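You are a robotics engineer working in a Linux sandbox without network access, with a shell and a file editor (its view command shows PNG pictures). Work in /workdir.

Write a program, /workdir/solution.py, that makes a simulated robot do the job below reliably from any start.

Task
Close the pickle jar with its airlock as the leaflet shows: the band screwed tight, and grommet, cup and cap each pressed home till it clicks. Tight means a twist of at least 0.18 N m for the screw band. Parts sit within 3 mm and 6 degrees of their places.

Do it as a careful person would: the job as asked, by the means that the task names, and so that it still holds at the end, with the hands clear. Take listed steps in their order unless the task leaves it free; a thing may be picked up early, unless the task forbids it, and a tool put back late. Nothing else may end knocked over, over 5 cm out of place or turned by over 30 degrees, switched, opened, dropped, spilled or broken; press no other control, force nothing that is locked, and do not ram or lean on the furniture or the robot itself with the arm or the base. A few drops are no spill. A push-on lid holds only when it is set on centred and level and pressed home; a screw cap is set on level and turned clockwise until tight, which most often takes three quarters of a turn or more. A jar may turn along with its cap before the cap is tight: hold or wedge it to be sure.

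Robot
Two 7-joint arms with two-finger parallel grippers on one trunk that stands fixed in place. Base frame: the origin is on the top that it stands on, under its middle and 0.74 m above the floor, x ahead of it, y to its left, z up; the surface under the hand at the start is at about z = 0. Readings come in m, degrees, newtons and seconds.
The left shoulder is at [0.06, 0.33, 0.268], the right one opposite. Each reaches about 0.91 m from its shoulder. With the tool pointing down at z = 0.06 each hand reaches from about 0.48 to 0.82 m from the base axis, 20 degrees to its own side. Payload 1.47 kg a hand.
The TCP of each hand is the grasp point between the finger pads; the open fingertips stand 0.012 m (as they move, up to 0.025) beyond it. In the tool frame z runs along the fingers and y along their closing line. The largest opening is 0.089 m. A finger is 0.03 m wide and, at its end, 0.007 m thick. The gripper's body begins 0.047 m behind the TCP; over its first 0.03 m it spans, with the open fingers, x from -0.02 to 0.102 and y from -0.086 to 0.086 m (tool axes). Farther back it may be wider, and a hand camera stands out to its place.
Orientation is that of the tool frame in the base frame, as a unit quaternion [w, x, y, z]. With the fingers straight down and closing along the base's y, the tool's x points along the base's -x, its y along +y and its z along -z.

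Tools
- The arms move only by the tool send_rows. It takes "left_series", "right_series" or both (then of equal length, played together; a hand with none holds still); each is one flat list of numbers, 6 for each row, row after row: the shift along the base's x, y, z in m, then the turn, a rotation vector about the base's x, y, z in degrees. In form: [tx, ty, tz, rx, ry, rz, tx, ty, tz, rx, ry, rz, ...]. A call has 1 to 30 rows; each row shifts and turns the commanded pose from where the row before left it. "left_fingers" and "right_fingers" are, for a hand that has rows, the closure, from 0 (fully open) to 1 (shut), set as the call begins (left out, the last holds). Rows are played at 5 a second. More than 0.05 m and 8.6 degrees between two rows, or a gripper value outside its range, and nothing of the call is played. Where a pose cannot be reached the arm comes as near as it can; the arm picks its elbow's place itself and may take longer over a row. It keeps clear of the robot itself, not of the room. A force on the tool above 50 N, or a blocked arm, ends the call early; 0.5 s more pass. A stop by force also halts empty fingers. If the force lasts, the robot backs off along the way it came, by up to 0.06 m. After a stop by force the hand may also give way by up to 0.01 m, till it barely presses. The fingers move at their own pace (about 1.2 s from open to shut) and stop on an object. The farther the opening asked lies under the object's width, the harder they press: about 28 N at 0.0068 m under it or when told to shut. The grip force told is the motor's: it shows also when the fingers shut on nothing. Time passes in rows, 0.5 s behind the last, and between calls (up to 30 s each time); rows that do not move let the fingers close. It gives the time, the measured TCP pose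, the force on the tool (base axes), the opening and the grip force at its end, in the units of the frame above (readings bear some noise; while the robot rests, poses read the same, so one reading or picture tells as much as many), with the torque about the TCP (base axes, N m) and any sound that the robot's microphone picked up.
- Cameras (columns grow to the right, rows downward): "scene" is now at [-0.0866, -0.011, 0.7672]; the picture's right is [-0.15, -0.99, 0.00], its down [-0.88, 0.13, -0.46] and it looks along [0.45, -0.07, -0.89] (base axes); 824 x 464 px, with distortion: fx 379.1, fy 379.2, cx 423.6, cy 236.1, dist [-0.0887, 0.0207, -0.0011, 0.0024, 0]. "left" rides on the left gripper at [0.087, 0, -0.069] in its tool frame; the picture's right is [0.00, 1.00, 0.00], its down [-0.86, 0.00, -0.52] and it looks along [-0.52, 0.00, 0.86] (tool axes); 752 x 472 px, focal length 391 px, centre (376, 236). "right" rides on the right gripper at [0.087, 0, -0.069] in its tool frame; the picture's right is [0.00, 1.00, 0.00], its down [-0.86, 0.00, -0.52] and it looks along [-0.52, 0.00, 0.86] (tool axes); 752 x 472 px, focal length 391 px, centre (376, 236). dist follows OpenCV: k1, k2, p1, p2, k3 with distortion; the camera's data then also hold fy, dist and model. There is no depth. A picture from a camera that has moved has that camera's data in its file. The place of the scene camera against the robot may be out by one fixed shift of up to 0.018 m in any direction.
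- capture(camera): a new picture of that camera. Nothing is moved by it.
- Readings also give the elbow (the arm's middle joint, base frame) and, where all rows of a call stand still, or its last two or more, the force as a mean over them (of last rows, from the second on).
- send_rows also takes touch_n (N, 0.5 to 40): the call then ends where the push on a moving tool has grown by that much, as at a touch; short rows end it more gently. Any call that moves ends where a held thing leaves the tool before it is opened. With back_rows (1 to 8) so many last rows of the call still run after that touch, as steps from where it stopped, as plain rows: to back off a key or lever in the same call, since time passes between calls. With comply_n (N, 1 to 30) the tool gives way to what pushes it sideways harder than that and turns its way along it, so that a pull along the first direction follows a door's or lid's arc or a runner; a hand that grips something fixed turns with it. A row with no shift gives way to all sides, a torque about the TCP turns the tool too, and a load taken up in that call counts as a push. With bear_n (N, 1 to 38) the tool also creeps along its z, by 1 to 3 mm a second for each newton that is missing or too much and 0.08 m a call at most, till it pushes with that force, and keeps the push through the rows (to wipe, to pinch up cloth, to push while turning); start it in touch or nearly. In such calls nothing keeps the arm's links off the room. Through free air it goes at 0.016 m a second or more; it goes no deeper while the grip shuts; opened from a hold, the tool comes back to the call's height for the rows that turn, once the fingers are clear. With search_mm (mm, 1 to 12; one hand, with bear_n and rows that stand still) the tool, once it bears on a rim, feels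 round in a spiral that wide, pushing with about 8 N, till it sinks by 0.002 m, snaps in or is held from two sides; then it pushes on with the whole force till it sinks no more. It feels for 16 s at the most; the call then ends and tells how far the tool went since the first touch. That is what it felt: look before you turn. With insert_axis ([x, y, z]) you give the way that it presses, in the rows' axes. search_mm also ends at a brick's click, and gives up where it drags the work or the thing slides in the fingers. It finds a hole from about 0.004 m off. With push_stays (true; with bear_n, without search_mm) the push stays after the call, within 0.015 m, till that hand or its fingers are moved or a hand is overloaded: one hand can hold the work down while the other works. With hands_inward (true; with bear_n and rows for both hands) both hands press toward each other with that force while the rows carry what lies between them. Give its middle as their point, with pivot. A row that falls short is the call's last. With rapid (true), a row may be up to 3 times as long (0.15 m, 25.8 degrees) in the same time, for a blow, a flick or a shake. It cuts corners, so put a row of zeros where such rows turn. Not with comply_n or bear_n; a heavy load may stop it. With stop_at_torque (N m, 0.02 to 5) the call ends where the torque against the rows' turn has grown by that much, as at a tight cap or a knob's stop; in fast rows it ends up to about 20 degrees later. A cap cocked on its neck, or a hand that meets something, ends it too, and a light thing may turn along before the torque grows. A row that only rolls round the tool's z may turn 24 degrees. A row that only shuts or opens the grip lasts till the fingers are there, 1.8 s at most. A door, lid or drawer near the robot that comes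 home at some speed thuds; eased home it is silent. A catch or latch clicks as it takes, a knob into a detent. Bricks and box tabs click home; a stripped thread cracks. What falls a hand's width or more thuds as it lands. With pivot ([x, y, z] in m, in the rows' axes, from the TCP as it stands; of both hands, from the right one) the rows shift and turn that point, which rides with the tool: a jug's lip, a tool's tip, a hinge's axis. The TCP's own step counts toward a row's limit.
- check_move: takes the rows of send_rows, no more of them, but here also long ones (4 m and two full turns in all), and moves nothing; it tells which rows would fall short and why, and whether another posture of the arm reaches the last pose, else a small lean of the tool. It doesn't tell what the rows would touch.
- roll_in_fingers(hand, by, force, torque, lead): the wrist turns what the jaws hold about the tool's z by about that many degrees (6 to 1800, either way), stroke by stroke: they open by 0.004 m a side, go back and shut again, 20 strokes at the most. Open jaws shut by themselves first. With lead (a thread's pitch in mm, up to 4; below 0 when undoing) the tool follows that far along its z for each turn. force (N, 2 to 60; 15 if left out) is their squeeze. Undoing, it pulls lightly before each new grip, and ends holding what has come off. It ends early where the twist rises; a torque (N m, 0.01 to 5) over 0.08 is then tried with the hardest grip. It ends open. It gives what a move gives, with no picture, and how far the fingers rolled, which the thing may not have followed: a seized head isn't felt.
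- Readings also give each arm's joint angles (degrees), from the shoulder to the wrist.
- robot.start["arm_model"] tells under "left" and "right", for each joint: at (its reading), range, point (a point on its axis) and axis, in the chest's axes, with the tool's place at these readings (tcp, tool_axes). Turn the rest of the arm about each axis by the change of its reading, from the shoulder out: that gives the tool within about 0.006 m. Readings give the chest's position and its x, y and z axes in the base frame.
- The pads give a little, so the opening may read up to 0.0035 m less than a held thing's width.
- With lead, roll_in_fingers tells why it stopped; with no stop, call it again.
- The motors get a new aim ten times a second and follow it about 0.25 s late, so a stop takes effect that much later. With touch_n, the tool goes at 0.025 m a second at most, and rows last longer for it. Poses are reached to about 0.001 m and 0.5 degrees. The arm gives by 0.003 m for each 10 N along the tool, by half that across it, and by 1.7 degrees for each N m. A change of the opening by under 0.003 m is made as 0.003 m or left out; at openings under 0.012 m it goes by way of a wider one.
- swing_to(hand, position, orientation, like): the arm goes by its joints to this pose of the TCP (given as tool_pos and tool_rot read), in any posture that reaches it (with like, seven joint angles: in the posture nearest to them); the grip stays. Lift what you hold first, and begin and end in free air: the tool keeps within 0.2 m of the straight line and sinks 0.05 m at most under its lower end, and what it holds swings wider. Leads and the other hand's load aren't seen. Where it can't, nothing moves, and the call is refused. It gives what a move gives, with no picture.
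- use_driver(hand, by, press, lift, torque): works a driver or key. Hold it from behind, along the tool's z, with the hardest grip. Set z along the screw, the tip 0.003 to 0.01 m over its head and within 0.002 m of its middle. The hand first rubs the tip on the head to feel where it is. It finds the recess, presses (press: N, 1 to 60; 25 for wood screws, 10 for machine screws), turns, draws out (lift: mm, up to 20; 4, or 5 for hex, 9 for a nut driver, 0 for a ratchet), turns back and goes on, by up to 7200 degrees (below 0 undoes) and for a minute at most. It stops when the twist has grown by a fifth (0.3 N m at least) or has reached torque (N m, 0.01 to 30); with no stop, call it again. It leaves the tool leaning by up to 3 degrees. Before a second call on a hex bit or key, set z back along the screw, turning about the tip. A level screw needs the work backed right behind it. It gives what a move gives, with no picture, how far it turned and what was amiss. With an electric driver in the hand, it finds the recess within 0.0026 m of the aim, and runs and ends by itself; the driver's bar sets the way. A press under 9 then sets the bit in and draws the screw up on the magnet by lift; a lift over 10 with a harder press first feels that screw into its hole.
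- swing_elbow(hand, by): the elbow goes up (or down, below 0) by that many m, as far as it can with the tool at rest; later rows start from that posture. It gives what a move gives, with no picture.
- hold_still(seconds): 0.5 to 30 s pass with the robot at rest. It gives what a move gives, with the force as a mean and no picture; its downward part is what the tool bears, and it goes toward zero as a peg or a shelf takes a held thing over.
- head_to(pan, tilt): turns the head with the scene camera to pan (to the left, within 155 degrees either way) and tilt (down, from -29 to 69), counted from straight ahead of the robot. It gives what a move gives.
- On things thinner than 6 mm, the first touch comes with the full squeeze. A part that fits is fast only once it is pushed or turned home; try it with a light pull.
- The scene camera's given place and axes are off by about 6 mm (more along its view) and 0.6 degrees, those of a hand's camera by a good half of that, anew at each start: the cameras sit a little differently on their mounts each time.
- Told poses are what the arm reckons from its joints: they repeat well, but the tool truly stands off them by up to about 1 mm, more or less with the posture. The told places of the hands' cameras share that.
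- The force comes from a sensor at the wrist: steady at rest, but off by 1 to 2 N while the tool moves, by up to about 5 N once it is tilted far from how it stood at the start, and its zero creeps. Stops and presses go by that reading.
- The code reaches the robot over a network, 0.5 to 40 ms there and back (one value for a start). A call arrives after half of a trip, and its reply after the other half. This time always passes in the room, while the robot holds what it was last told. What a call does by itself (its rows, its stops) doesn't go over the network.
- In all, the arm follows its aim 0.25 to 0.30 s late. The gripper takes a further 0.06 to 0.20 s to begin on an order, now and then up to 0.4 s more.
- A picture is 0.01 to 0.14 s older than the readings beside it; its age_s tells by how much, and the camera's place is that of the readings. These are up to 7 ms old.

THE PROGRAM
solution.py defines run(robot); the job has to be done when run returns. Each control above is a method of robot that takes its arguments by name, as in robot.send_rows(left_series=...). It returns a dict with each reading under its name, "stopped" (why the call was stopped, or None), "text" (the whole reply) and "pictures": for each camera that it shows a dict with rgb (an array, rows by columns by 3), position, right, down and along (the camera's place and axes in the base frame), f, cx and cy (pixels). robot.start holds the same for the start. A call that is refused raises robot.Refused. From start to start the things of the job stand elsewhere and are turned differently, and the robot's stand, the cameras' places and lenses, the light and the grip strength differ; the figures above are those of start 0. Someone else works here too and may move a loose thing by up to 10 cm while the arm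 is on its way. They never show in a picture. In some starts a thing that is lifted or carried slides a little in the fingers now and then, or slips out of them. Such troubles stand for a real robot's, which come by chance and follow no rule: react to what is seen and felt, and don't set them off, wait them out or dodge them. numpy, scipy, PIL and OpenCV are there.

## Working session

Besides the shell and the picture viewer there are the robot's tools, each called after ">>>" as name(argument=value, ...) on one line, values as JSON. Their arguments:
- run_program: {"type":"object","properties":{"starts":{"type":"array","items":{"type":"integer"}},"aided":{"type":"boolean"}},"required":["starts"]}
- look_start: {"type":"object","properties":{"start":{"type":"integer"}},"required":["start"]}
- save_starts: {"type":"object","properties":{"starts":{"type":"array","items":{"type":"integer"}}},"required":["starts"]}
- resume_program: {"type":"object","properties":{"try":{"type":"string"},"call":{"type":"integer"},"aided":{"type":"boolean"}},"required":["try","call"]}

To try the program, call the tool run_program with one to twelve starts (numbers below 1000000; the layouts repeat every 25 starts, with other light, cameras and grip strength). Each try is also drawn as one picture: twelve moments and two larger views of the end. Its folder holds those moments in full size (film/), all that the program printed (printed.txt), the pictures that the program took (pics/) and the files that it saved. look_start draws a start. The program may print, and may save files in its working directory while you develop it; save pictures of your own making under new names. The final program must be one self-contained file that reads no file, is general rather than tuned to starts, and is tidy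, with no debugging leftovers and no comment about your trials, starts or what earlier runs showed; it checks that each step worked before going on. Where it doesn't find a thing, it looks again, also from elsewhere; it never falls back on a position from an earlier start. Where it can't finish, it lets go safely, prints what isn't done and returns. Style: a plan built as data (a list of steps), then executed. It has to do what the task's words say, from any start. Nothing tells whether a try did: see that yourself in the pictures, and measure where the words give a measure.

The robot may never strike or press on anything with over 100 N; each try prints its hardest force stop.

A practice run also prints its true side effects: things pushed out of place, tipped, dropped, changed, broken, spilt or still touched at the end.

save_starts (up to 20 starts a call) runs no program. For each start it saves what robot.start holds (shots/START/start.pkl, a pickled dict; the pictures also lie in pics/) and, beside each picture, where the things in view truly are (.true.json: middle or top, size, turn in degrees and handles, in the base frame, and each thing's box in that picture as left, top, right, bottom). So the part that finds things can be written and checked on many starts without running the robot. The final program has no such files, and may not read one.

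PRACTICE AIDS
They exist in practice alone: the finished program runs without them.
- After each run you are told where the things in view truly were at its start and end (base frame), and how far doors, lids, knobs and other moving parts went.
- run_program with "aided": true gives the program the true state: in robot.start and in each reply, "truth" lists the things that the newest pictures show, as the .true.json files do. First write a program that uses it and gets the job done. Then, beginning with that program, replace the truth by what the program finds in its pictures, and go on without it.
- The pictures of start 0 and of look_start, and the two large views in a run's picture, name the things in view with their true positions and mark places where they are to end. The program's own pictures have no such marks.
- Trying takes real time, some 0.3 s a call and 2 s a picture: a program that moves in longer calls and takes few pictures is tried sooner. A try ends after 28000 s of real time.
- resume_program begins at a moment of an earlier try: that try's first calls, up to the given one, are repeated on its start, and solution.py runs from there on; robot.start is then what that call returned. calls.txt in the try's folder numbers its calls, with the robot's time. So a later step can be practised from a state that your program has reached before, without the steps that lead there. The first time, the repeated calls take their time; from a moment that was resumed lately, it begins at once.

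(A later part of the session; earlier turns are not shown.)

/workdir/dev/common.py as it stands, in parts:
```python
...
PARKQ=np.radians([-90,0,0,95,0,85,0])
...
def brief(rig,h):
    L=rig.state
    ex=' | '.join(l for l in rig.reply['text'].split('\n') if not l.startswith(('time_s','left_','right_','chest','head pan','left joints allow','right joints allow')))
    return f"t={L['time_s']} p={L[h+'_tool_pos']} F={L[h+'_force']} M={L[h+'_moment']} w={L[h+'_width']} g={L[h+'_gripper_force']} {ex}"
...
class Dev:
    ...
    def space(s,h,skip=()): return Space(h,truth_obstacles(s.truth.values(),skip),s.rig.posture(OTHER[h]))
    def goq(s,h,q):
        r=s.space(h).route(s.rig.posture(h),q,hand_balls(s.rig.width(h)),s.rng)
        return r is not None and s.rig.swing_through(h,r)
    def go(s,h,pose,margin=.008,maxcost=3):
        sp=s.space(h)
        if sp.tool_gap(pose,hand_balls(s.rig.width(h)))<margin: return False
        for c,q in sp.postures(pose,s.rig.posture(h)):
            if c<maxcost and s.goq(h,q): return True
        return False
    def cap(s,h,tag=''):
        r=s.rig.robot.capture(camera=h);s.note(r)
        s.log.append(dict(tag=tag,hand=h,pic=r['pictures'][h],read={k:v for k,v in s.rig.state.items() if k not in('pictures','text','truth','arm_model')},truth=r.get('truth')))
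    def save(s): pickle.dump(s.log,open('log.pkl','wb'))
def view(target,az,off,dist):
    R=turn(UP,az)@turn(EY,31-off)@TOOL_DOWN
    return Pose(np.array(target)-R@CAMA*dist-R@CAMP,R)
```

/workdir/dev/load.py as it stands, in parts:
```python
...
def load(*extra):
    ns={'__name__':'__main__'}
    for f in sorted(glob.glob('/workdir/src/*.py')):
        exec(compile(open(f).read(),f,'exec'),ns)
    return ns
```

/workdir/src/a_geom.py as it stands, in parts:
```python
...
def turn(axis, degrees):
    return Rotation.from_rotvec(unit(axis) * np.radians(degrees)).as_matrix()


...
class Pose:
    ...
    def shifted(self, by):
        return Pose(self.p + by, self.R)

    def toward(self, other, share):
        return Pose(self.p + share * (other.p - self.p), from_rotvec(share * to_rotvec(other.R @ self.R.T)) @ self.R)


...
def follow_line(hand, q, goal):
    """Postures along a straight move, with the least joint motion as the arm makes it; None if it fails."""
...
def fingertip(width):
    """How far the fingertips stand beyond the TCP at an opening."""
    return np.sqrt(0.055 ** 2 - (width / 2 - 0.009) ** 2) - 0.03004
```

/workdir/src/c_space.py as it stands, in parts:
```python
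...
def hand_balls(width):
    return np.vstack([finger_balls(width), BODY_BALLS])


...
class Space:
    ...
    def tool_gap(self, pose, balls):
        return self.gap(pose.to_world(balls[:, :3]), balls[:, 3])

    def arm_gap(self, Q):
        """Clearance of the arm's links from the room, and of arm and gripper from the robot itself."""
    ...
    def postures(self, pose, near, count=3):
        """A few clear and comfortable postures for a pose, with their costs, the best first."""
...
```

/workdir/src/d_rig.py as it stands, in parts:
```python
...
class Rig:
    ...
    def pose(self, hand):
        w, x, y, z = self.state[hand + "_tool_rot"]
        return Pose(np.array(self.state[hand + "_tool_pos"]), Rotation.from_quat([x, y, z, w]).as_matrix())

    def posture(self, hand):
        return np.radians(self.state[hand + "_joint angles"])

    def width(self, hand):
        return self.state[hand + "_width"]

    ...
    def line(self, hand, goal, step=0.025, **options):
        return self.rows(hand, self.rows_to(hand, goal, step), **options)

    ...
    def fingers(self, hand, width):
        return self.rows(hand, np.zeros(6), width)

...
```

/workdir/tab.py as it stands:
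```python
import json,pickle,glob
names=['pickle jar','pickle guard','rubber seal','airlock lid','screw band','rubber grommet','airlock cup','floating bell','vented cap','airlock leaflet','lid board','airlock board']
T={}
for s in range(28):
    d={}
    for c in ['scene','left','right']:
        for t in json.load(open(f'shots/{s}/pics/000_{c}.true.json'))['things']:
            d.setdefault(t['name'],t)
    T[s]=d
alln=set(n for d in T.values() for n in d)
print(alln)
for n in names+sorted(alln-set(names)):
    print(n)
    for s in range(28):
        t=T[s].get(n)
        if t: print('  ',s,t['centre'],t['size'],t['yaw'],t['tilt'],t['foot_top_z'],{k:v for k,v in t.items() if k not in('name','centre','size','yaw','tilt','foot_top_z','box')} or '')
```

```bash
cd /workdir; cat src/a_geom.py src/c_space.py
```

```text
"""Close the pickle jar with its airlock: find each part with the cameras, fit it and check it."""
from dataclasses import dataclass, field, replace

import cv2
import numpy as np
from scipy.spatial.transform import Rotation

# ----------------------------------------------------------------------------------------------
# Geometry and kinematics
# ----------------------------------------------------------------------------------------------
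MM = 0.001
EX, EY, UP = np.eye(3)
HANDS = ("left", "right")
OTHER = {"left": "right", "right": "left"}
TOOL_DOWN = np.diag([-1.0, 1.0, -1.0])
OPEN = 0.0889

SHOULDER = {"left": np.array([0.06, 0.33, 0.268]), "right": np.array([0.06, -0.33, 0.268])}
JOINT_SIGN = {"left": np.array([-1.0, 1, -1, 1, -1, 1, -1]), "right": np.ones(7)}
JOINT_LOW = np.radians([-175, -116, -175, -3, -175, -95, -175])
JOINT_HIGH = np.radians([175, 118, 175, 181, 175, 178, 175])
UPPER_ARM = np.array([0.0525, 0, 0.293])
FOREARM = np.array([-0.0775, 0, 0.3425])
WRIST = np.array([-0.076, 0, 0.097])
FLANGE_TO_TCP = 0.1498
FLANGE_TO_TOOL = np.diag([-1.0, -1.0, 1.0])


def unit(v):
    v = np.asarray(v, float)
    return v / (np.linalg.norm(v, axis=-1, keepdims=True) + 1e-12)


def norm(v):
    return np.linalg.norm(v, axis=-1)


def turn(axis, degrees):
    return Rotation.from_rotvec(unit(axis) * np.radians(degrees)).as_matrix()


def from_rotvec(v):
    return Rotation.from_rotvec(v).as_matrix()


def to_rotvec(R):
    return Rotation.from_matrix(R).as_rotvec()


def angle_between(a, b):
    return np.degrees(np.arctan2(norm(np.cross(a, b)), np.dot(a, b)))


def align(a, b):
    """The smallest rotation that takes direction a to direction b."""
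    axis = np.cross(a, b)
    return turn(axis if norm(axis) > 1e-9 else across(a)[0], angle_between(a, b))


def across(axis):
    """Two unit vectors at right angles to an axis and to each other."""
    u = unit(np.cross(axis, EX if abs(axis[0]) < 0.8 else EY))
    return u, np.cross(axis, u)


def heading(degrees):
    return np.array([np.cos(np.radians(degrees)), np.sin(np.radians(degrees)), 0.0])


@dataclass
class Pose:
    p: np.ndarray
    R: np.ndarray

    def to_world(self, points):
        return points @ self.R.T + self.p

    def to_local(self, points):
        return (points - self.p) @ self.R

    def shifted(self, by):
        return Pose(self.p + by, self.R)

    def toward(self, other, share):
        return Pose(self.p + share * (other.p - self.p), from_rotvec(share * to_rotvec(other.R @ self.R.T)) @ self.R)


def planar_turns(angles, i, j):
    R = np.zeros(np.shape(angles) + (3, 3))
    R[..., 3 - i - j, 3 - i - j] = 1
    R[..., i, i] = R[..., j, j] = np.cos(angles)
    R[..., j, i] = np.sin(angles)
    R[..., i, j] = -R[..., j, i]
    return R


def about_z(angles):
    return planar_turns(angles, 0, 1)


def about_y(angles):
    return planar_turns(angles, 2, 0)


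def link_frames(hand, q):
    """Origins and axes of the seven links, the last being the tool, for one or many postures."""
    q = np.asarray(q) * JOINT_SIGN[hand]
    R = [about_z(q[..., 0])]
    for k in range(1, 7):
        R.append(R[-1] @ (about_y if k % 2 else about_z)(q[..., k]))
    R[6] = R[6] @ FLANGE_TO_TOOL
    shoulder = SHOULDER[hand] + 0 * R[0][..., 0]
    elbow = shoulder + R[2] @ UPPER_ARM
    wrist = elbow + R[3] @ FOREARM
    tcp = wrist + R[5] @ WRIST + R[6][..., 2] * FLANGE_TO_TCP
    return [shoulder, shoulder, elbow, elbow, wrist, wrist, tcp], R


def tool_pose(hand, q):
    origins, axes = link_frames(hand, q)
    return Pose(origins[6], axes[6])


def postures_for(hand, pose, samples=240):
    """Elbow-up postures that reach a pose, in closed form for each angle of the last joint."""
    q7 = np.linspace(JOINT_LOW[6], JOINT_HIGH[6], samples)
    R6 = pose.R @ FLANGE_TO_TOOL @ about_z(-q7)
    wrist = pose.p - pose.R[:, 2] * FLANGE_TO_TCP - R6 @ WRIST - SHOULDER[hand]
    a, b = norm(UPPER_ARM), norm(FOREARM)
    bend = (norm(wrist) ** 2 - a * a - b * b) / (2 * a * b)
    near = np.abs(bend) < 1
    q7, R6, u = q7[near], R6[near], unit(wrist[near])
    q4 = np.arccos(bend[near]) + np.arctan2(*UPPER_ARM[::2]) - np.arctan2(*FOREARM[::2])
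    R4 = about_y(q4)
    v = unit(UPPER_ARM + R4 @ FOREARM)
    vx = np.cross(EY, v)
    lean = (R6[:, :, 1] * u).sum(1)
    side = R6[:, :, 1] - lean[:, None] * u
    cos = -(R4[:, :, 2] * v).sum(1) * lean / ((R4[:, :, 2] * vx).sum(1) * norm(side) + 1e-12)
    sin, side = np.sqrt(np.clip(1 - cos ** 2, 0, 1)), unit(side)
    found = []
    for swivel in (1, -1):
        ux = cos[:, None] * side + swivel * sin[:, None] * np.cross(u, side)
        R3 = np.stack([ux, np.cross(u, ux), u], 2) @ np.stack([vx, EY + 0 * v, v], 1)
        M = np.swapaxes(R3 @ R4, 1, 2) @ R6
        q5, q6 = np.arctan2(-M[:, 0, 1], M[:, 1, 1]), np.arctan2(-M[:, 2, 0], M[:, 2, 2])
        s = np.where(R3[:, 2, 0] < 0, 1.0, -1.0)
        q1, q3 = np.arctan2(s * R3[:, 1, 2], s * R3[:, 0, 2]), np.arctan2(s * R3[:, 2, 1], -s * R3[:, 2, 0])
        q2 = s * np.arccos(np.clip(R3[:, 2, 2], -1, 1))
        found.append(np.stack([q1, q2, q3, q4, q5, q6, q7], 1)[np.abs(cos) <= 1])
    Q = np.vstack(found) * JOINT_SIGN[hand]
    return Q[within_limits(Q) & (np.abs(Q[:, 4]) < np.radians(130))]


def within_limits(q, margin=np.radians(2.0)):
    return ((q > JOINT_LOW + margin) & (q < JOINT_HIGH - margin)).all(-1)


def follow_line(hand, q, goal):
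    """Postures along a straight move, with the least joint motion as the arm makes it; None if it fails."""
    start = tool_pose(hand, q)
    steps = int(max(norm(goal.p - start.p) / 0.012, norm(to_rotvec(goal.R @ start.R.T)) / 0.1)) + 1
    path = [np.array(q)]
    for k in range(1, steps + 1):
        aim = start.toward(goal, k / steps)
        for _ in range(2):
            origins, R = link_frames(hand, q)
            axes = np.array([R[j][:, 1 if j % 2 else 2] for j in range(7)]) * JOINT_SIGN[hand][:, None]
            J = np.vstack([np.cross(axes, origins[6] - np.array(origins)).T, 0.3 * axes.T])
            error = np.r_[aim.p - origins[6], 0.3 * to_rotvec(aim.R @ R[6].T)]
            q = q + J.T @ np.linalg.solve(J @ J.T + 1e-5 * np.eye(6), error)
        if norm(error) > 0.003 or not within_limits(q, np.radians(1.0)):
            return None
        path.append(q)


def fingertip(width):
    """How far the fingertips stand beyond the TCP at an opening."""
    return np.sqrt(0.055 ** 2 - (width / 2 - 0.009) ** 2) - 0.03004


# ----------------------------------------------------------------------------------------------
# Room to move: the robot as balls, the things as distance fields
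# ----------------------------------------------------------------------------------------------
ARM_BALLS = np.array([  # link, centre in the link's axes (right arm), radius
    (0, 0, 0, -.23, .05), (0, 0, 0, -.17, .048), (0, 0, 0, -.11, .048), (0, 0, 0, -.05, .052), (0, 0, 0, 0, .056),
    (1, 0, .07, 0, .052), (1, 0, .115, 0, .05), (1, 0, .11, .06, .05), (1, 0, .09, .12, .05), (1, 0, .02, .14, .05),
    (1, 0, 0, .19, .048), (2, -.0525, 0, -.05, .048), (2, -.02, 0, -.01, .052), (2, 0, -.02, 0, .052),
    (3, 0, -.10, 0, .048), (3, -.04, -.10, .06, .048), (3, -.0775, -.07, .11, .046), (3, -.0775, 0, .13, .046),
    (3, -.0775, 0, .18, .044), (4, 0, 0, -.13, .042), (4, 0, .04, -.09, .04), (4, 0, .07, -.05, .04),
    (4, 0, .07, 0, .04), (5, 0, 0, 0, .046), (5, -.04, 0, .01, .046), (5, -.076, 0, 0, .046),
    (5, -.076, 0, .04, .042), (5, -.076, 0, .075, .042)])
BODY_BALLS = np.array(  # the gripper's body and camera: centre in the tool's axes, radius
    [(0, y, z, r) for y in (-.028, 0, .028) for z, r in ((-.07, .026), (-.095, .03), (-.125, .034))]
    + [(x, y, -.055, .009) for x in (-.014, .014) for y in (-.044, -.022, 0, .022, .044)]
    + [(-.044, 0, -.095, .022), (-.044, 0, -.115, .022), (-.05, 0, -.17, .018), (.094, 0, -.08, .025),
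       (.07, 0, -.1, .012), (.05, 0, -.113, .012)])
MAST_BALLS = np.array([(0, 0, z, .028) for z in np.arange(.12, .76, .04)] + [(.01, 0, .05, .07), (-.05, 0, .8, .07)])


def finger_balls(width):
    """The fingers and their knuckles at an opening, in the tool's axes."""
    tip, y = fingertip(width), width / 2
    half = [(x, y + .0035, tip - z, .0035) for x in (-.012, -.006, 0, .006, .012) for z in (.0035, .009, .016, .024, .034)]
    half += [(x, y + .008, tip - z, .0045) for x in (-.0065, 0, .0065) for z in (.0165, .024, .033)]
    half += [(x, y + .011, tip - .046, .009) for x in (-.008, .008)]
    corner = np.array([y + .036 + .1 * (OPEN - width), -.069 + .3 * (OPEN - width)])
    half += [(0, *((1 - s) * np.array([y + .013, tip - .046]) + s * corner), .01) for s in (.35, .7, 1)]
    half = np.array(half)
    return np.vstack([half, half * [1, -1, 1, 1]])


def hand_balls(width):
    return np.vstack([finger_balls(width), BODY_BALLS])


def arm_balls(hand, Q):
    origins, axes = link_frames(hand, Q)
    local = ARM_BALLS[:, 1:4] * [1, JOINT_SIGN[hand][0], 1]
    centres = [origins[int(k)] + axes[int(k)] @ c for k, c in zip(ARM_BALLS[:, 0], local)]
    return np.stack(centres, -2), origins[6], axes[6]


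def box_distance(points, half, rounding=0.0):
    d = np.abs(points) - (np.asarray(half) - rounding)
    return norm(np.maximum(d, 0)) + np.minimum(d.max(-1), 0) - rounding


def ball_gap(a, a_radii, b, b_radii):
    return (norm(a[..., :, None, :] - b[..., None, :, :]) - a_radii[:, None] - b_radii).min((-1, -2))


class Space:
    """What one arm has to keep clear of. Each obstacle is a function from points to distances."""

    def __init__(self, hand, obstacles, other_posture):
        self.hand, self.obstacles = hand, obstacles
        centres, p, R = arm_balls(OTHER[hand], other_posture)
        gripper = np.array([(0, y, z, .06) for y in (-.04, .04) for z in (-.02, -.09)] + [(.09, 0, -.08, .035)])
        self.foreign = np.vstack([np.c_[centres, ARM_BALLS[:, 4] + .015], MAST_BALLS,
                                  np.c_[gripper[:, :3] @ R.T + p, gripper[:, 3]]])

    def gap(self, points, radii):
        distance = points[..., 2]
        for obstacle in self.obstacles:
            distance = np.minimum(distance, obstacle(points))
        return (distance - radii).min(-1)

    def tool_gap(self, pose, balls):
        return self.gap(pose.to_world(balls[:, :3]), balls[:, 3])

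    def arm_gap(self, Q):
        """Clearance of the arm's links from the room, and of arm and gripper from the robot itself."""
        centres, p, R = arm_balls(self.hand, Q)
        link, radii = ARM_BALLS[:, 0], ARM_BALLS[:, 4]
        rough = np.array([(0, y, z, r) for y, z, r in ((-.06, -.06, .025), (.06, -.06, .025), (0, -.09, .052),
                                                        (-.035, 0, .02), (.035, 0, .02))] + [(.094, 0, -.08, .025)])
        far = np.concatenate([centres[..., link >= 4, :], rough[:, :3] @ np.swapaxes(R, -1, -2) + p[..., None, :]], -2)
        far_radii = np.r_[radii[link >= 4], rough[:, 3]]
        moving = link >= 1
        return np.minimum.reduce([
            self.gap(centres[..., link >= 2, :], radii[link >= 2]) - 0.015,
            ball_gap(far, far_radii, centres[..., link <= 1, :], radii[link <= 1]) - 0.008,
            ball_gap(centres[..., moving, :], radii[moving], self.foreign[:, :3], self.foreign[:, 3]) - 0.01,
            ball_gap(far[..., -len(rough):, :], rough[:, 3], self.foreign[:, :3], self.foreign[:, 3]) - 0.01])

    def path_gap(self, Q, balls):
        origins, axes = link_frames(self.hand, Q)
        points = balls[:, :3] @ np.swapaxes(axes[6], -1, -2) + origins[6][:, None]
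        return self.arm_gap(Q), self.gap(points, balls[:, 3])

    def postures(self, pose, near, count=3):
        """A few clear and comfortable postures for a pose, with their costs, the best first."""
        Q = postures_for(self.hand, pose)
        if not len(Q):
            return []
        room = np.minimum(Q - JOINT_LOW, JOINT_HIGH - Q)
        cost = (12 * np.maximum(0, 0.25 - room) ** 2).sum(1) + 0.5 * Q[:, 2] ** 2 + 0.15 * Q[:, 4] ** 2
        cost += 0.06 * np.abs(Q - near).sum(1) + 3 * np.maximum(0, 0.6 - Q[:, 3]) + 2 * np.maximum(0, 0.3 - Q[:, 5])
        order = np.argsort(cost)[:60:2]
        Q, gap = Q[order], self.arm_gap(Q[order])
        cost = cost[order] + 30 * np.maximum(0, 0.02 - gap)
        chosen = []
        for k in np.argsort(cost):
            if gap[k] > 0 and len(chosen) < count and all(np.abs(Q[k] - q).max() > 0.2 for _, q in chosen):
                chosen.append((cost[k], Q[k]))
        return chosen

    def swing_is_clear(self, a, b, balls, margin):
        steps = int(np.abs((b - a) * [1, 1, 1, 1, .6, .6, .3]).max() / 0.03) + 2
        arm, tool = self.path_gap(a + (b - a) * np.linspace(0, 1, steps)[:, None], balls)
        return arm.min() > min(0, arm[0], arm[-1]) - 0.003 and tool.min() > min(margin, tool[0], tool[-1]) - 0.002

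    def route(self, a, b, balls, rng, margin=0.025):
        """Postures to swing through from a to b: directly, by raised postures, or by a random detour."""
        def clear(x, y):
            return self.swing_is_clear(x, y, balls, margin)

        def raised(q):
            pose = tool_pose(self.hand, q)
            outward = unit((pose.p - SHOULDER[self.hand]) * [1, 1, 0])
            options = [q]
            for up, out in ((.08, 0), (.08, .06), (.18, 0), (.18, .08), (.12, -.08), (.24, -.1)):
                path = follow_line(self.hand, q, pose.shifted(up * UP + out * outward))
                if path is not None and clear(q, path[-1]):
                    options.append(path[-1])
            return options

        if clear(a, b):
            return [b]
        starts, ends = raised(a), raised(b)
        for i, j in sorted(np.ndindex(len(starts), len(ends)), key=sum)[1:]:
            if clear(starts[i], ends[j]):
                return [starts[i]] * (i > 0) + [ends[j]] * (j > 0) + [b]
        for _ in range(150):
            x, y = starts[rng.integers(len(starts))], ends[rng.integers(len(ends))]
            via = x + (y - x) * rng.uniform(0.2, 0.8) + rng.normal(0, 0.4, 7)
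            if within_limits(via) and self.arm_gap(via) > 0 and clear(x, via) and clear(via, y):
                return [x] * (x is not a) + [via] + [y] * (y is not b) + [b]
        return None
```

```bash
cd /workdir; cat src/d_rig.py; cat dev/load.py dev/common.py dev/vis.py dev/sheet.py
```

```text
# ----------------------------------------------------------------------------------------------
# The robot's controls
# ----------------------------------------------------------------------------------------------
class Setback(Exception):
    """A step did not go as planned; it may be tried anew."""


def as_list(values):
    return [float(v) for v in np.ravel(values)]


class Rig:
    """Calls the robot and keeps its latest readings."""

    def __init__(self, robot):
        self.robot = robot
        self.state = dict(robot.start)
        self.reply = robot.start

    def call(self, control, **arguments):
        self.reply = getattr(self.robot, control)(**arguments)
        self.state.update(self.reply)
        return self.reply

    def pose(self, hand):
        w, x, y, z = self.state[hand + "_tool_rot"]
        return Pose(np.array(self.state[hand + "_tool_pos"]), Rotation.from_quat([x, y, z, w]).as_matrix())

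    def posture(self, hand):
        return np.radians(self.state[hand + "_joint angles"])

    def width(self, hand):
        return self.state[hand + "_width"]

    def force(self, hand):
        return np.array(self.state[hand + "_force"])

    def squeeze(self, hand):
        return self.state[hand + "_gripper_force"]

    def rows(self, hand, rows, width=None, **options):
        if width is not None:
            options[hand + "_fingers"] = float(np.clip(1 - width / OPEN, 0, 1))
        return self.call("send_rows", **{hand + "_series": as_list(rows)}, **options)

    def rows_to(self, hand, goal, step):
        now = self.pose(hand)
        shift, spin = goal.p - now.p, np.degrees(to_rotvec(goal.R @ now.R.T))
        count = min(int(max(norm(shift) / step, norm(spin) / 7)) + 1, 30)
        return np.tile(np.r_[shift, spin] / count, (count, 1))

    def line(self, hand, goal, step=0.025, **options):
        return self.rows(hand, self.rows_to(hand, goal, step), **options)

    def can_reach(self, hand, goal):
        reply = self.robot.check_move(**{hand + "_series": as_list(self.rows_to(hand, goal, 0.02))})
        return "fall short" not in reply["text"]

    def fingers(self, hand, width):
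        return self.rows(hand, np.zeros(6), width)

    def swing(self, hand, q):
        pose = tool_pose(hand, q)
        x, y, z, w = Rotation.from_matrix(pose.R).as_quat()
        try:
            reply = self.call("swing_to", hand=hand, position=as_list(pose.p), orientation=as_list([w, x, y, z]),
                              like=as_list(np.degrees(q)))
        except self.robot.Refused:
            return False
        return reply["stopped"] is None

    def swing_through(self, hand, route):
        """Follows a route in pieces short enough for the arm to keep to it."""
        for goal in route:
            start = self.posture(hand)
            pieces = int(np.abs(goal - start)[:6].max() / 0.9) + 1
            for k in range(1, pieces + 1):
                if not self.swing(hand, start + (goal - start) * k / pieces):
                    return False
        return True
import glob
def load(*extra):
    ns={'__name__':'__main__'}
    for f in sorted(glob.glob('/workdir/src/*.py')):
        exec(compile(open(f).read(),f,'exec'),ns)
    return ns
import sys,pickle,time
sys.path.insert(0,'/workdir/dev')
from load import load
globals().update({k:v for k,v in load().items() if not k.startswith('__')})
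PARKQ=np.radians([-90,0,0,95,0,85,0])
CAMP=np.array([.087,0,-.069]);CAMA=np.array([-.518,0,.855])
def brief(rig,h):
    L=rig.state
    ex=' | '.join(l for l in rig.reply['text'].split('\n') if not l.startswith(('time_s','left_','right_','chest','head pan','left joints allow','right joints allow')))
    return f"t={L['time_s']} p={L[h+'_tool_pos']} F={L[h+'_force']} M={L[h+'_moment']} w={L[h+'_width']} g={L[h+'_gripper_force']} {ex}"
def truth_obstacles(truth,skip=()):
    obs=[]
    for t in truth:
        if t['name'] in skip: continue
        c=np.array(t['centre']);R=turn(UP,t['yaw']);half=np.array(t['size'])/2
        if t['tilt']>5: half=np.array([half.max(),half.max(),(t['foot_top_z'][1]-t['foot_top_z'][0])/2])
        if 'leaflet' in t['name']:
            def f(P,c=c,R=R,half=half):
                L=(P-c)@R
                return np.maximum(box_distance(L,half),-(L[...,1]+half[1])*.9+(L[...,2]+half[2])*.35)
            obs.append(f)
        else: obs.append(lambda P,c=c,R=R,half=half:box_distance((P-c)@R,half))
    return obs
class Dev:
    def __init__(s,robot):
        s.rig=Rig(robot);s.log=[];s.rng=np.random.default_rng(0);s.truth={}
        s.note(robot.start)
    def note(s,r):
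        for t in r.get('truth') or []: s.truth[t['name']]=t
    def space(s,h,skip=()): return Space(h,truth_obstacles(s.truth.values(),skip),s.rig.posture(OTHER[h]))
    def goq(s,h,q):
        r=s.space(h).route(s.rig.posture(h),q,hand_balls(s.rig.width(h)),s.rng)
        return r is not None and s.rig.swing_through(h,r)
    def go(s,h,pose,margin=.008,maxcost=3):
        sp=s.space(h)
        if sp.tool_gap(pose,hand_balls(s.rig.width(h)))<margin: return False
        for c,q in sp.postures(pose,s.rig.posture(h)):
            if c<maxcost and s.goq(h,q): return True
        return False
    def cap(s,h,tag=''):
        r=s.rig.robot.capture(camera=h);s.note(r)
        s.log.append(dict(tag=tag,hand=h,pic=r['pictures'][h],read={k:v for k,v in s.rig.state.items() if k not in('pictures','text','truth','arm_model')},truth=r.get('truth')))
    def save(s): pickle.dump(s.log,open('log.pkl','wb'))
def view(target,az,off,dist):
    R=turn(UP,az)@turn(EY,31-off)@TOOL_DOWN
    return Pose(np.array(target)-R@CAMA*dist-R@CAMP,R)
import pickle,cv2,numpy as np
def proj(pic,P):
    d=np.atleast_2d(P)-pic['position'];z=d@pic['along']
    return np.c_[pic['cx']+pic['f']*(d@pic['right'])/z,pic['cy']+pic['f']*(d@pic['down'])/z]
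def tile(ims,n):
    ims=list(ims)
    while len(ims)%n: ims.append(np.zeros_like(ims[0]))
    return np.vstack([np.hstack(ims[i:i+n]) for i in range(0,len(ims),n)])
from vis import *
import sys
L=pickle.load(open(sys.argv[1],'rb'))
def crop(l,w=150,s=2):
    im=l['pic']['rgb'][236-w+20:236+w-20,376-w:376+w,::-1]
    im=cv2.resize(im,None,fx=s,fy=s,interpolation=cv2.INTER_CUBIC);im=(255*(im/255.)**.75).astype(np.uint8)
    cv2.putText(im,l['tag'],(3,15),0,.5,(255,255,255));return im
tags=sys.argv[2].split(',')
ims=[]
for t in tags:
    ims.append(crop([l for l in L if l['tag']==t][0],int(sys.argv[3]),float(sys.argv[4])))
cv2.imwrite('../tmp/a.png',tile(ims,int(sys.argv[5])))
```

```bash
cd /workdir; cat solution.py dev/ba.py; python3 tab.py | head -60; cat start0/pics/000_right.json; ls runs/011_start0
```

```text
import sys
sys.path.insert(0,'/workdir/dev')
from common import *
def run(robot):
    d=Dev(robot);rig=d.rig
    for h in HANDS: print(d.goq(h,PARKQ))
    d.cap('scene','scene')
    for h,names in (('left',['pickle jar','pickle guard','rubber seal','airlock lid','screw band','rubber grommet']),('right',['pickle jar','airlock cup','vented cap','floating bell'])):
        for az in (0,90,180,270):
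            if d.go(h,view([.3,0 if h=='left' else -.3,0.05],az,20,.36)): d.cap(h,'far')
        if h=='left':
            p0=rig.pose(h)
            for k in range(3): rig.rows(h,np.zeros(6));print('zero',brief(rig,h),rig.state[h+'_tool_rot'])
            g=Pose(p0.p+[.02,.02,-.02],p0.R)
            for k in range(4): rig.line(h,g);print('corr',(rig.pose(h).p-g.p)*1000,np.degrees(to_rotvec(rig.pose(h).R@g.R.T)).round(2))
            for k in range(12): rig.rows(h,[.0003*(1 if k<6 else -1),0,0,0,0,0]);print('step',(rig.pose(h).p-g.p)*1000)
        for n in names:
            t=d.truth[n];c=np.array(t['centre']);dist=.135
            if n=='pickle jar': c=c+[0,0,.06];dist=.15
            for off,azs in ((3,(90,270)),(31,(0,90,180,270)),(62,(0,60,120,180,240,300))):
                for az in azs:
                    if d.go(h,view(c,az,off,dist)): d.cap(h,f'{n}|{off}|{az}')
        d.go(h,view([.33,.2 if h=='left' else -.45,0],90 if h=='left' else -90,31,.2))
        for w in (.089,.07,.055,.04,.02,0):
            rig.fingers(h,w);d.cap(h,f'w|{w}')
        rig.fingers(h,OPEN)
        d.goq(h,PARKQ)
    d.save()
    print([l['tag'] for l in d.log])
import pickle,cv2,numpy as np,sys
from scipy.optimize import least_squares
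from scipy.spatial.transform import Rotation as Rot
import kin2
C=Rot.from_matrix([[0,-.856,-.517],[1,0,0],[0,-.517,.856]]).as_matrix()
def camRt(l):
    pic=l['pic'];R=Rot.from_matrix(np.c_[pic['right'],pic['down'],pic['along']]).as_matrix()
    return R,np.array(l['read'][l['hand']+'_tool_pos'])+R@C.T@[.0867,0,-.06925]
def ba(L,free=6,verbose=True):
    sift=cv2.SIFT_create(3000,contrastThreshold=.012)
    F=[]
    for l in L:
        g=cv2.cvtColor(l['pic']['rgb'],cv2.COLOR_RGB2GRAY)
        m=np.full(g.shape,255,np.uint8);m[290:,:250]=0;m[290:,500:]=0
        k,de=sift.detectAndCompute(g,m);F.append((np.array([p.pt for p in k])-.25+.0,de))
    RT=[camRt(l) for l in L];bf=cv2.BFMatcher();M=[]
    for i in range(len(L)):
        for j in range(i):
            if np.linalg.norm(RT[i][1]-RT[j][1])>.4 or np.linalg.norm(RT[i][1]-RT[j][1])<.02: continue
            ms=[a for a,b in bf.knnMatch(F[i][1],F[j][1],k=2) if a.distance<.65*b.distance]
            if len(ms)>=8:
                ms=sorted(ms,key=lambda a:a.distance)[:60]
                M+= [(i,j,*F[i][0][a.queryIdx],*F[j][0][a.trainIdx]) for a in ms]
    M=np.array(M);I=M[:,0].astype(int);J=M[:,1].astype(int)
    R=np.array([r for r,t in RT]);T=np.array([t for r,t in RT])
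    h=L[0]['hand'];Q=np.radians([l['read'][h+'_joint angles'] for l in L])
    def res(x,keep=slice(None),pts=False):
        dR=Rot.from_rotvec(x[:3]).as_matrix();f=391.1+x[13];c=np.array([375.5,235.5])+x[14:16]
        p0,R0=kin2.frames(h,Q)[-1];p1,R1=kin2.frames(h,Q+x[6:13])[-1];E=R1@np.swapaxes(R0,1,2)
        Rc=E@R@dR;Tc=p1+np.einsum('nij,nj->ni',E,T+R@x[3:6]-p0)
        def ray(K,uv):
            n=(uv-c)/f;n=n*(1+x[16]*(n*n).sum(1,keepdims=True))
            d=np.einsum('nij,nj->ni',Rc[K],np.c_[n,np.ones(len(K))]);return d/np.linalg.norm(d,axis=1,keepdims=True)
        a=ray(I[keep],M[keep,2:4]);b=ray(J[keep],M[keep,4:6]);B=Tc[J[keep]]-Tc[I[keep]]
        n=np.cross(a,b);nn=np.linalg.norm(n,axis=1);dist=(B*n).sum(1)/nn
        s=(np.cross(B,b)*n).sum(1)/nn**2;t=(np.cross(B,a)*n).sum(1)/nn**2
        if pts: return Tc[I[keep]]+a*s[:,None],s,t,nn
        return dist*f/np.hypot(s,t)
    x=np.zeros(17);P,s,t,nn=res(x,pts=True)
    keep=(s>.08)&(t>.08)&(s<.8)&(nn>.1)&(np.abs(res(x))<25)
    n=free
    for sc in (4,1,.4):
        r=least_squares(lambda y:np.r_[res(np.r_[y,np.zeros(17-n)],keep),y[6:13]*100],x[:n],loss='cauchy',f_scale=sc,x_scale=[.01]*3+[.001]*3+([.001]*7+[1,1,1,.01])[:n-6]);x[:n]=r.x
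    e=res(x,keep);P=res(x,keep,True)[0];g=np.abs(e)<1.5
    if verbose:
        tb=g&(np.abs(P[:,2])<.004)
        print('n',keep.sum(),'in',g.sum(),'med',np.median(np.abs(e)).round(3),'rot',np.degrees(x[:3]).round(3),'t',(x[3:6]*1000).round(2),np.degrees(x[6:13]).round(3),x[13:].round(3),'table z',np.median(P[tb,2]).round(5),P[tb,2].std().round(5))
    return x
if __name__=='__main__':
    L=pickle.load(open(sys.argv[1],'rb'));out={}
    for h in ('left','right'):
        S=[l for l in L if l['hand']==h and not l['tag'].startswith('w|')]
        ba(S);ba(S,17);out[h]=ba(S,13)
    pickle.dump(out,open(sys.argv[1].replace('log','cal'),'wb'))
{'pickle guard', 'floating bell', 'airlock cup', 'rubber grommet', 'rubber seal', 'pickle jar', 'filter jug', 'lid board', 'airlock leaflet', 'vented cap', 'screw band', 'airlock board', 'airlock lid'}
pickle jar
   0 [0.244, -0.091, 0.07] [0.113, 0.113, 0.14] -93.0 0 [0.0, 0.14] 
   1 [0.169, 0.104, 0.07] [0.113, 0.113, 0.14] 92.0 0 [0.0, 0.14] 
   2 [0.227, -0.164, 0.07] [0.113, 0.113, 0.14] -104.0 0 [0.0, 0.14] 
   3 [0.325, -0.195, 0.07] [0.113, 0.113, 0.14] 156.0 0 [0.0, 0.14] 
   4 [0.272, -0.146, 0.07] [0.113, 0.113, 0.14] 172.0 0 [0.0, 0.14] 
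   5 [0.178, -0.2, 0.07] [0.113, 0.113, 0.14] 22.0 0 [0.0, 0.14] 
   6 [0.286, -0.143, 0.07] [0.113, 0.113, 0.14] 177.0 0 [0.0, 0.14] 
   7 [0.205, -0.142, 0.07] [0.113, 0.113, 0.14] -92.0 0 [0.0, 0.14] 
   8 [0.294, -0.151, 0.07] [0.113, 0.113, 0.14] -89.0 0 [0.0, 0.14] 
   9 [0.233, -0.171, 0.07] [0.113, 0.113, 0.14] -90.0 0 [0.0, 0.14] 
   10 [0.287, -0.199, 0.07] [0.113, 0.113, 0.14] 97.0 0 [0.0, 0.14] 
   11 [0.232, -0.162, 0.07] [0.113, 0.113, 0.14] -171.0 0 [0.0, 0.14] 
   12 [0.316, -0.155, 0.07] [0.113, 0.113, 0.14] -6.0 0 [0.0, 0.14] 
   13 [0.304, -0.152, 0.07] [0.113, 0.113, 0.14] -168.0 0 [0.0, 0.14] 
   14 [0.238, -0.165, 0.07] [0.113, 0.113, 0.14] 89.0 0 [0.0, 0.14] 
   15 [0.193, 0.102, 0.07] [0.113, 0.113, 0.14] -88.0 0 [0.0, 0.14] 
   16 [0.155, -0.003, 0.07] [0.113, 0.113, 0.14] 117.0 0 [0.0, 0.14] 
   17 [0.302, -0.162, 0.07] [0.113, 0.113, 0.14] -91.0 0 [0.0, 0.14] 
   18 [0.243, -0.153, 0.07] [0.113, 0.113, 0.14] -81.0 0 [0.0, 0.14] 
   19 [0.284, -0.137, 0.07] [0.113, 0.113, 0.14] -76.0 0 [0.0, 0.14] 
   20 [0.276, -0.212, 0.07] [0.113, 0.113, 0.14] -98.0 0 [0.0, 0.14] 
   21 [0.277, -0.112, 0.07] [0.113, 0.113, 0.14] 85.0 0 [0.0, 0.14] 
   22 [0.333, -0.143, 0.07] [0.113, 0.113, 0.14] 85.0 0 [0.0, 0.14] 
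   23 [0.287, -0.155, 0.07] [0.113, 0.113, 0.14] -90.0 0 [0.0, 0.14] 
   24 [0.205, -0.217, 0.07] [0.113, 0.113, 0.14] -94.0 0 [0.0, 0.14] 
   25 [0.244, -0.091, 0.07] [0.113, 0.113, 0.14] -93.0 0 [0.0, 0.14] 
   26 [0.169, 0.104, 0.07] [0.113, 0.113, 0.14] 92.0 0 [0.0, 0.14] 
   27 [0.227, -0.164, 0.07] [0.113, 0.113, 0.14] -104.0 0 [0.0, 0.14] 
pickle guard
   0 [0.195, 0.051, 0.021] [0.039, 0.039, 0.021] -165.0 0 [0.01, 0.031] 
   1 [0.2, 0.262, 0.021] [0.039, 0.039, 0.021] 148.0 0 [0.01, 0.031] 
   2 [0.265, -0.041, 0.021] [0.039, 0.039, 0.021] -19.0 0 [0.01, 0.031] 
   3 [0.206, -0.102, 0.021] [0.039, 0.039, 0.021] 8.0 0 [0.01, 0.031] 
   4 [0.193, -0.02, 0.019] [0.039, 0.039, 0.021] 72.0 32 [-0.003, 0.041] 
   5 [0.187, -0.085, 0.021] [0.039, 0.039, 0.021] 47.0 0 [0.01, 0.031] 
   6 [0.243, -0.04, 0.021] [0.039, 0.039, 0.021] -108.0 0 [0.01, 0.031] 
   7 [0.214, -0.015, 0.021] [0.039, 0.039, 0.021] 0.0 0 [0.01, 0.031] 
   8 [0.28, -0.044, 0.021] [0.039, 0.039, 0.021] -101.0 0 [0.01, 0.031] 
   9 [0.253, -0.021, 0.021] [0.039, 0.039, 0.021] 57.0 0 [0.01, 0.031] 
   10 [0.182, -0.022, 0.021] [0.039, 0.039, 0.021] -162.0 0 [0.01, 0.031] 
   11 [0.186, -0.044, 0.019] [0.039, 0.039, 0.021] 23.0 31 [-0.003, 0.041] 
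   12 [0.279, -0.047, 0.018] [0.039, 0.039, 0.021] -79.0 30 [-0.003, 0.039] 
   13 [0.245, 0.017, 0.021] [0.039, 0.039, 0.021] -90.0 0 [0.01, 0.031] 
   14 [0.146, -0.04, 0.017] [0.039, 0.039, 0.021] 147.0 22 [-0.003, 0.037] 
   15 [0.217, 0.213, 0.021] [0.039, 0.039, 0.021] 111.0 0 [0.01, 0.031] 
   16 [0.197, 0.132, 0.021] [0.039, 0.039, 0.021] -76.0 0 [0.01, 0.031] 
   17 [0.283, -0.054, 0.017] [0.039, 0.039, 0.021] 73.0 23 [-0.002, 0.036] 
   18 [0.227, -0.047, 0.021] [0.039, 0.039, 0.021] 15.0 0 [0.01, 0.031] 
   19 [0.15, -0.013, 0.021] [0.039, 0.039, 0.021] -115.0 0 [0.01, 0.031] 
   20 [0.207, -0.086, 0.021] [0.039, 0.039, 0.021] -133.0 0 [0.01, 0.031] 
   21 [0.251, -0.013, 0.018] [0.039, 0.039, 0.021] 169.0 27 [-0.002, 0.038] 
   22 [0.275, -0.034, 0.021] [0.039, 0.039, 0.021] -65.0 0 [0.01, 0.031] 
   23 [0.277, -0.062, 0.017] [0.039, 0.039, 0.021] 90.0 25 [-0.004, 0.039] 
   24 [0.197, -0.105, 0.021] [0.039, 0.039, 0.021] 126.0 0 [0.01, 0.031] 
   25 [0.195, 0.051, 0.021] [0.039, 0.039, 0.021] -165.0 0 [0.01, 0.031] 
   26 [0.2, 0.262, 0.021] [0.039, 0.039, 0.021] 148.0 0 [0.01, 0.031] 
   27 [0.265, -0.041, 0.021] [0.039, 0.039, 0.021] -19.0 0 [0.01, 0.031] 
rubber seal
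{"position": [0.2618, -0.5381, 0.4106], "right": [-0.0019, 1.0, 0.0004], "down": [0.8555, 0.0013, 0.5178], "along": [0.5178, 0.0013, -0.8555], "f": 391.1, "cx": 376.0, "cy": 236.0, "age_s": 0.015}cal.pkl
calls.txt
film
film.png
log.pkl
pics
printed.txt
solution.py
```

View /workdir/start0/pics/000_scene.png

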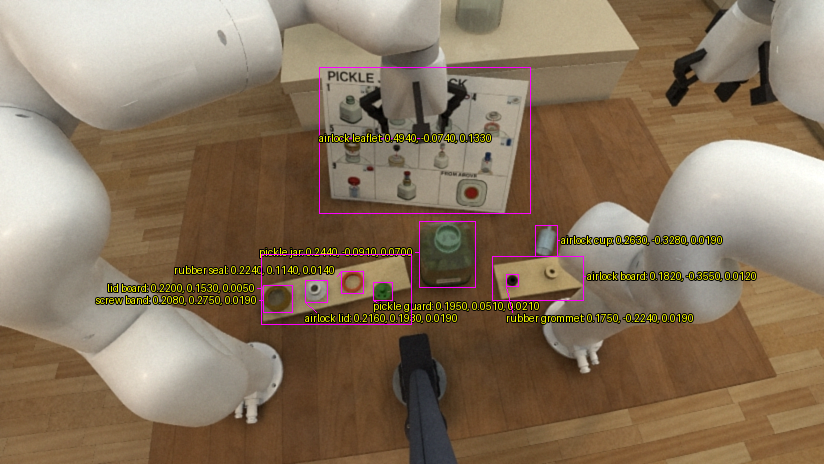

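```bash
cd /workdir/dev; python3 -c "
import pickle
L=pickle.load(open('../runs/011_start0/log.pkl','rb'))
print([(l['hand'][0],l['tag']) for l in L])
"; python3 sheet.py ../runs/011_start0/log.pkl "$(python3 -c "
import pickle
L=pickle.load(open('../runs/011_start0/log.pkl','rb'))
out=[]
for n in ['pickle guard','rubber seal','airlock lid','screw band','airlock cup','vented cap','floating bell']:
    t=[l['tag'] for l in L if l['tag'].startswith(n)]
    a=[x for x in t if '|31|' in x][:1]+[x for x in t if '|62|' in x][-1:]
    out+=a
print(','.join(out))")" 110 1.8 4
```

```text
[('s', 'scene'), ('l', 'far'), ('l', 'far'), ('l', 'far'), ('l', 'far'), ('l', 'pickle jar|3|90'), ('l', 'pickle jar|3|270'), ('l', 'pickle jar|31|0'), ('l', 'pickle jar|31|90'), ('l', 'pickle jar|31|180'), ('l', 'pickle jar|31|270'), ('l', 'pickle jar|62|120'), ('l', 'pickle jar|62|180'), ('l', 'pickle jar|62|240'), ('l', 'pickle jar|62|300'), ('l', 'pickle guard|31|270'), ('l', 'pickle guard|62|240'), ('l', 'pickle guard|62|300'), ('l', 'rubber seal|3|90'), ('l', 'rubber seal|31|0'), ('l', 'rubber seal|31|90'), ('l', 'rubber seal|31|180'), ('l', 'rubber seal|31|270'), ('l', 'rubber seal|62|60'), ('l', 'rubber seal|62|120'), ('l', 'rubber seal|62|180'), ('l', 'rubber seal|62|240'), ('l', 'rubber seal|62|300'), ('l', 'airlock lid|3|90'), ('l', 'airlock lid|3|270'), ('l', 'airlock lid|31|0'), ('l', 'airlock lid|31|270'), ('l', 'airlock lid|62|60'), ('l', 'airlock lid|62|120'), ('l', 'airlock lid|62|180'), ('l', 'airlock lid|62|240'), ('l', 'screw band|3|270'), ('l', 'screw band|62|120'), ('l', 'screw band|62|180'), ('l', 'screw band|62|240'), ('l', 'w|0.089'), ('l', 'w|0.07'), ('l', 'w|0.055'), ('l', 'w|0.04'), ('l', 'w|0.02'), ('l', 'w|0'), ('r', 'far'), ('r', 'far'), ('r', 'far'), ('r', 'far'),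 ('r', 'pickle jar|3|90'), ('r', 'pickle jar|3|270'), ('r', 'pickle jar|31|0'), ('r', 'pickle jar|31|90'), ('r', 'pickle jar|31|180'), ('r', 'pickle jar|31|270'), ('r', 'pickle jar|62|0'), ('r', 'pickle jar|62|120'), ('r', 'pickle jar|62|180'), ('r', 'pickle jar|62|240'), ('r', 'pickle jar|62|300'), ('r', 'airlock cup|3|90'), ('r', 'airlock cup|3|270'), ('r', 'airlock cup|31|0'), ('r', 'airlock cup|31|90'), ('r', 'airlock cup|31|270'), ('r', 'airlock cup|62|120'), ('r', 'airlock cup|62|240'), ('r', 'vented cap|31|0'), ('r', 'vented cap|31|90'), ('r', 'vented cap|31|180'), ('r', 'vented cap|31|270'), ('r', 'vented cap|62|60'), ('r', 'vented cap|62|120'), ('r', 'vented cap|62|180'), ('r', 'vented cap|62|240'), ('r', 'floating bell|3|270'), ('r', 'floating bell|62|120'), ('r', 'floating bell|62|180'), ('r', 'w|0.089'), ('r', 'w|0.07'), ('r', 'w|0.055'), ('r', 'w|0.04'), ('r', 'w|0.02'), ('r', 'w|0')]
```

View /workdir/tmp/a.png

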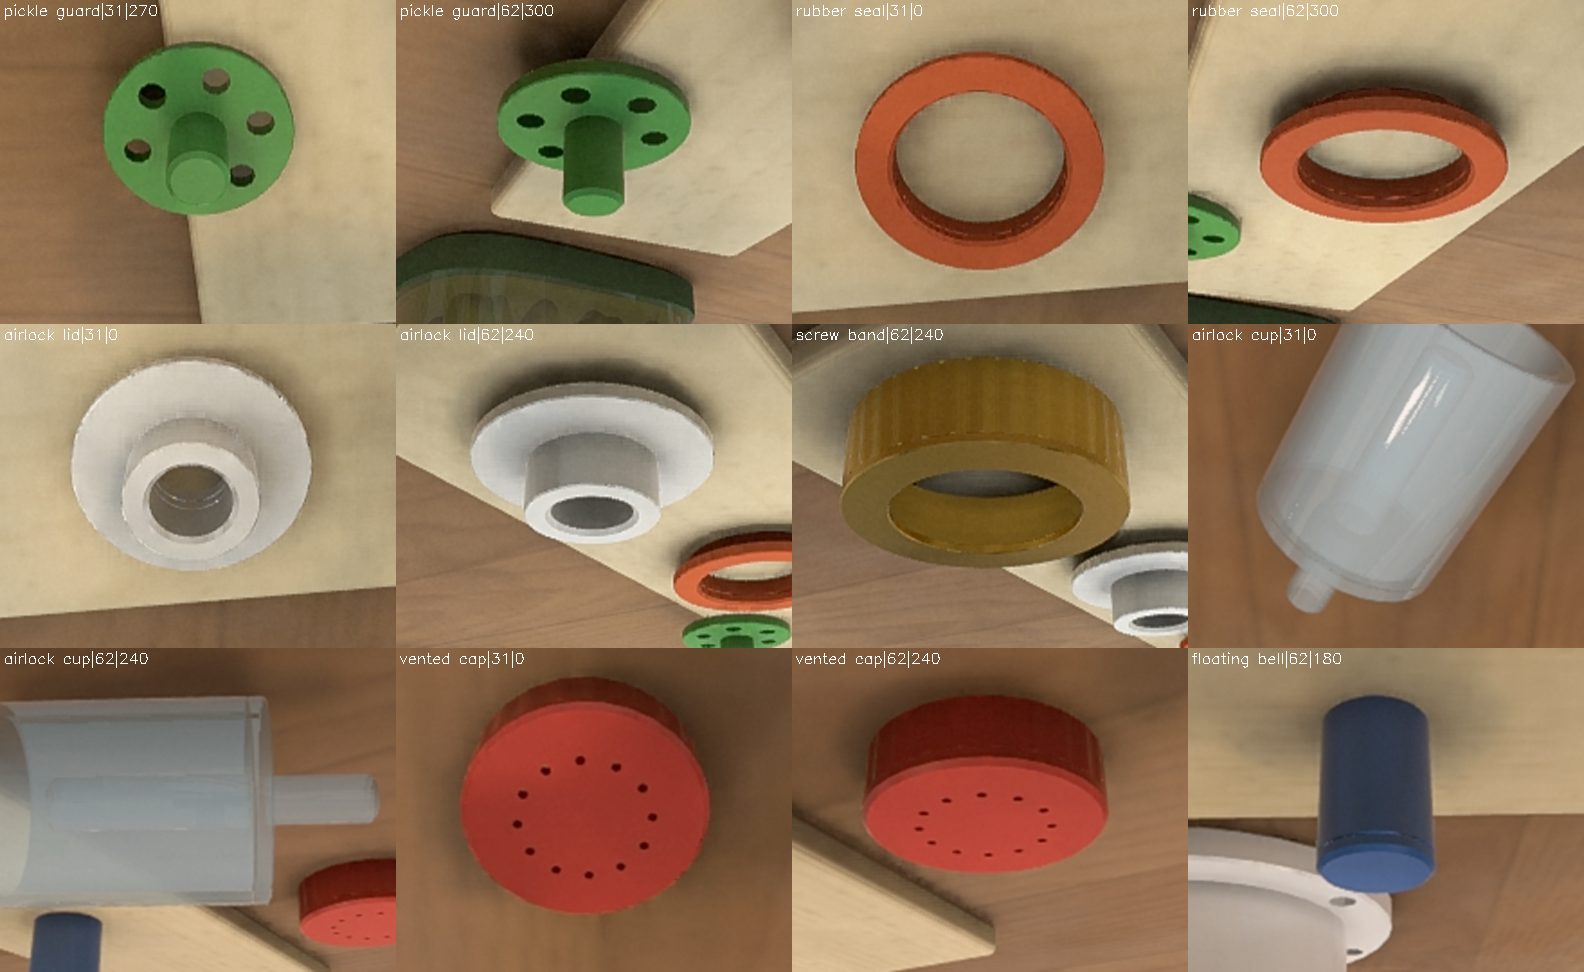

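```bash
cd /workdir; cat >> dev/common.py <<'EOF'
def down(az): return turn(UP,az)@TOOL_DOWN
def plan_line(d,h,a,b,skip=(),width=None,margin=.001):
    """postures at a from which the line to b works"""
    sp=d.space(h,skip);out=[]
    balls=hand_balls(width if width is not None else d.rig.width(h))
    g=min(sp.tool_gap(a.toward(b,s),balls) for s in (0,.5,.8,1))
    if g<margin: return []
    for c,q in sp.postures(a,d.rig.posture(h)):
        P=follow_line(h,q,b)
        if P is not None and sp.arm_gap(P).min()>0: out.append((c+30*max(0,.01-g),q))
    return out
def best_line(d,hands,pairs,skip=(),width=None,margin=.001):
    o=[(c,h,q,a,b) for h in hands for a,b in pairs for c,q in plan_line(d,h,a,b,skip,width,margin)]
    return sorted(o,key=lambda x:x[0])
def dpick(d,name,tipz,wopen,wgrip,hands=HANDS,azs=range(0,360,15),centre=None,wthing=None):
    rig=d.rig;t=d.truth[name];c=np.array(t['centre'] if centre is None else centre,float)
    p=np.r_[c[:2],tipz+fingertip(wthing or wgrip)]
    pairs=[(Pose(p+[0,0,.05],down(az)),Pose(p,down(az))) for az in azs]
    for cost,h,q,a,b in best_line(d,hands,pairs,[name],wopen):
        rig.fingers(h,wopen)
        if not d.goq(h,q): continue
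        rig.line(h,a);d.cap(h,name+'|hover')
        rig.line(h,b,.008);print(name,'down',brief(rig,h),(rig.pose(h).p-b.p)*1000)
        d.cap(h,name+'|open')
        rig.fingers(h,wgrip);print(name,'grip',brief(rig,h))
        rig.line(h,a);d.cap(h,name+'|held');print(name,'up',brief(rig,h))
        return h,q,a,b
    raise RuntimeError('no pick '+name)
EOF
cat > solution.py <<'EOF'
import sys
sys.path.insert(0,'/workdir/dev')
from common import *
def run(robot):
    d=Dev(robot);rig=d.rig
    for h in HANDS: print(d.goq(h,PARKQ))
    d.cap('scene','scene')
    d.go('right',view([.3,-.3,0.05],0,20,.36));d.cap('right','far');d.goq('right',PARKQ)
    try:
      for name,tipz,wo,wg,wt in (('pickle guard',.02,.03,0,.011),('rubber seal',.0125,.065,.045,.048),('airlock lid',.021,.045,0,.025),('screw band',.02,.075,0,.055),('rubber grommet',.0225,.04,0,.023),('vented cap',.006,.065,.041,.044),('floating bell',.022,.04,.018,.021)):
        t=d.truth[name];print(t)
        try: h,q,a,b=dpick(d,name,tipz,wo,wg,wthing=wt)
        except RuntimeError as e: print(e);continue
        o=OTHER[h];s=1 if h=='left' else -1
        rig.line(h,a.shifted([0,0,.05]))
        R=turn(EX,-s*80)@down(90*-s)
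        ok=False
        for R in (turn(EX,-s*80)@down(90*-s),turn(EX,-s*80)@down(0),turn(EX,-s*80)@down(180)):
            P=Pose(np.array([.27,s*.08,.27]),R)
            if d.go(h,P): ok=True;break
        print('show',ok,brief(rig,h));d.cap(h,name+'|own')
        c=P.p+P.R[:,2]*.025
        for off in (10,35,60,85):
            done=False
            for az in (90*s,):
                for dist in (.15,.17,.2,.23):
                    V=view(c,az,off,dist)
                    for c_,qq in d.space(o).postures(V,rig.posture(o)):
                        if d.goq(o,qq): done=True;break
                    if done: break
            if done: d.cap(o,f'{name}|under{off}')
            print(off,done,dist)
        d.goq(o,PARKQ)
        if not d.go(h,a.shifted([0,0,.05])): print('no back')
        d.goq(h,q);rig.line(h,a);rig.line(h,b,.008,touch_n=5);print('back',brief(rig,h));rig.fingers(h,wo);rig.line(h,a);d.goq(h,PARKQ)
    finally: d.save()
EOF
```

```text
(no output)
```

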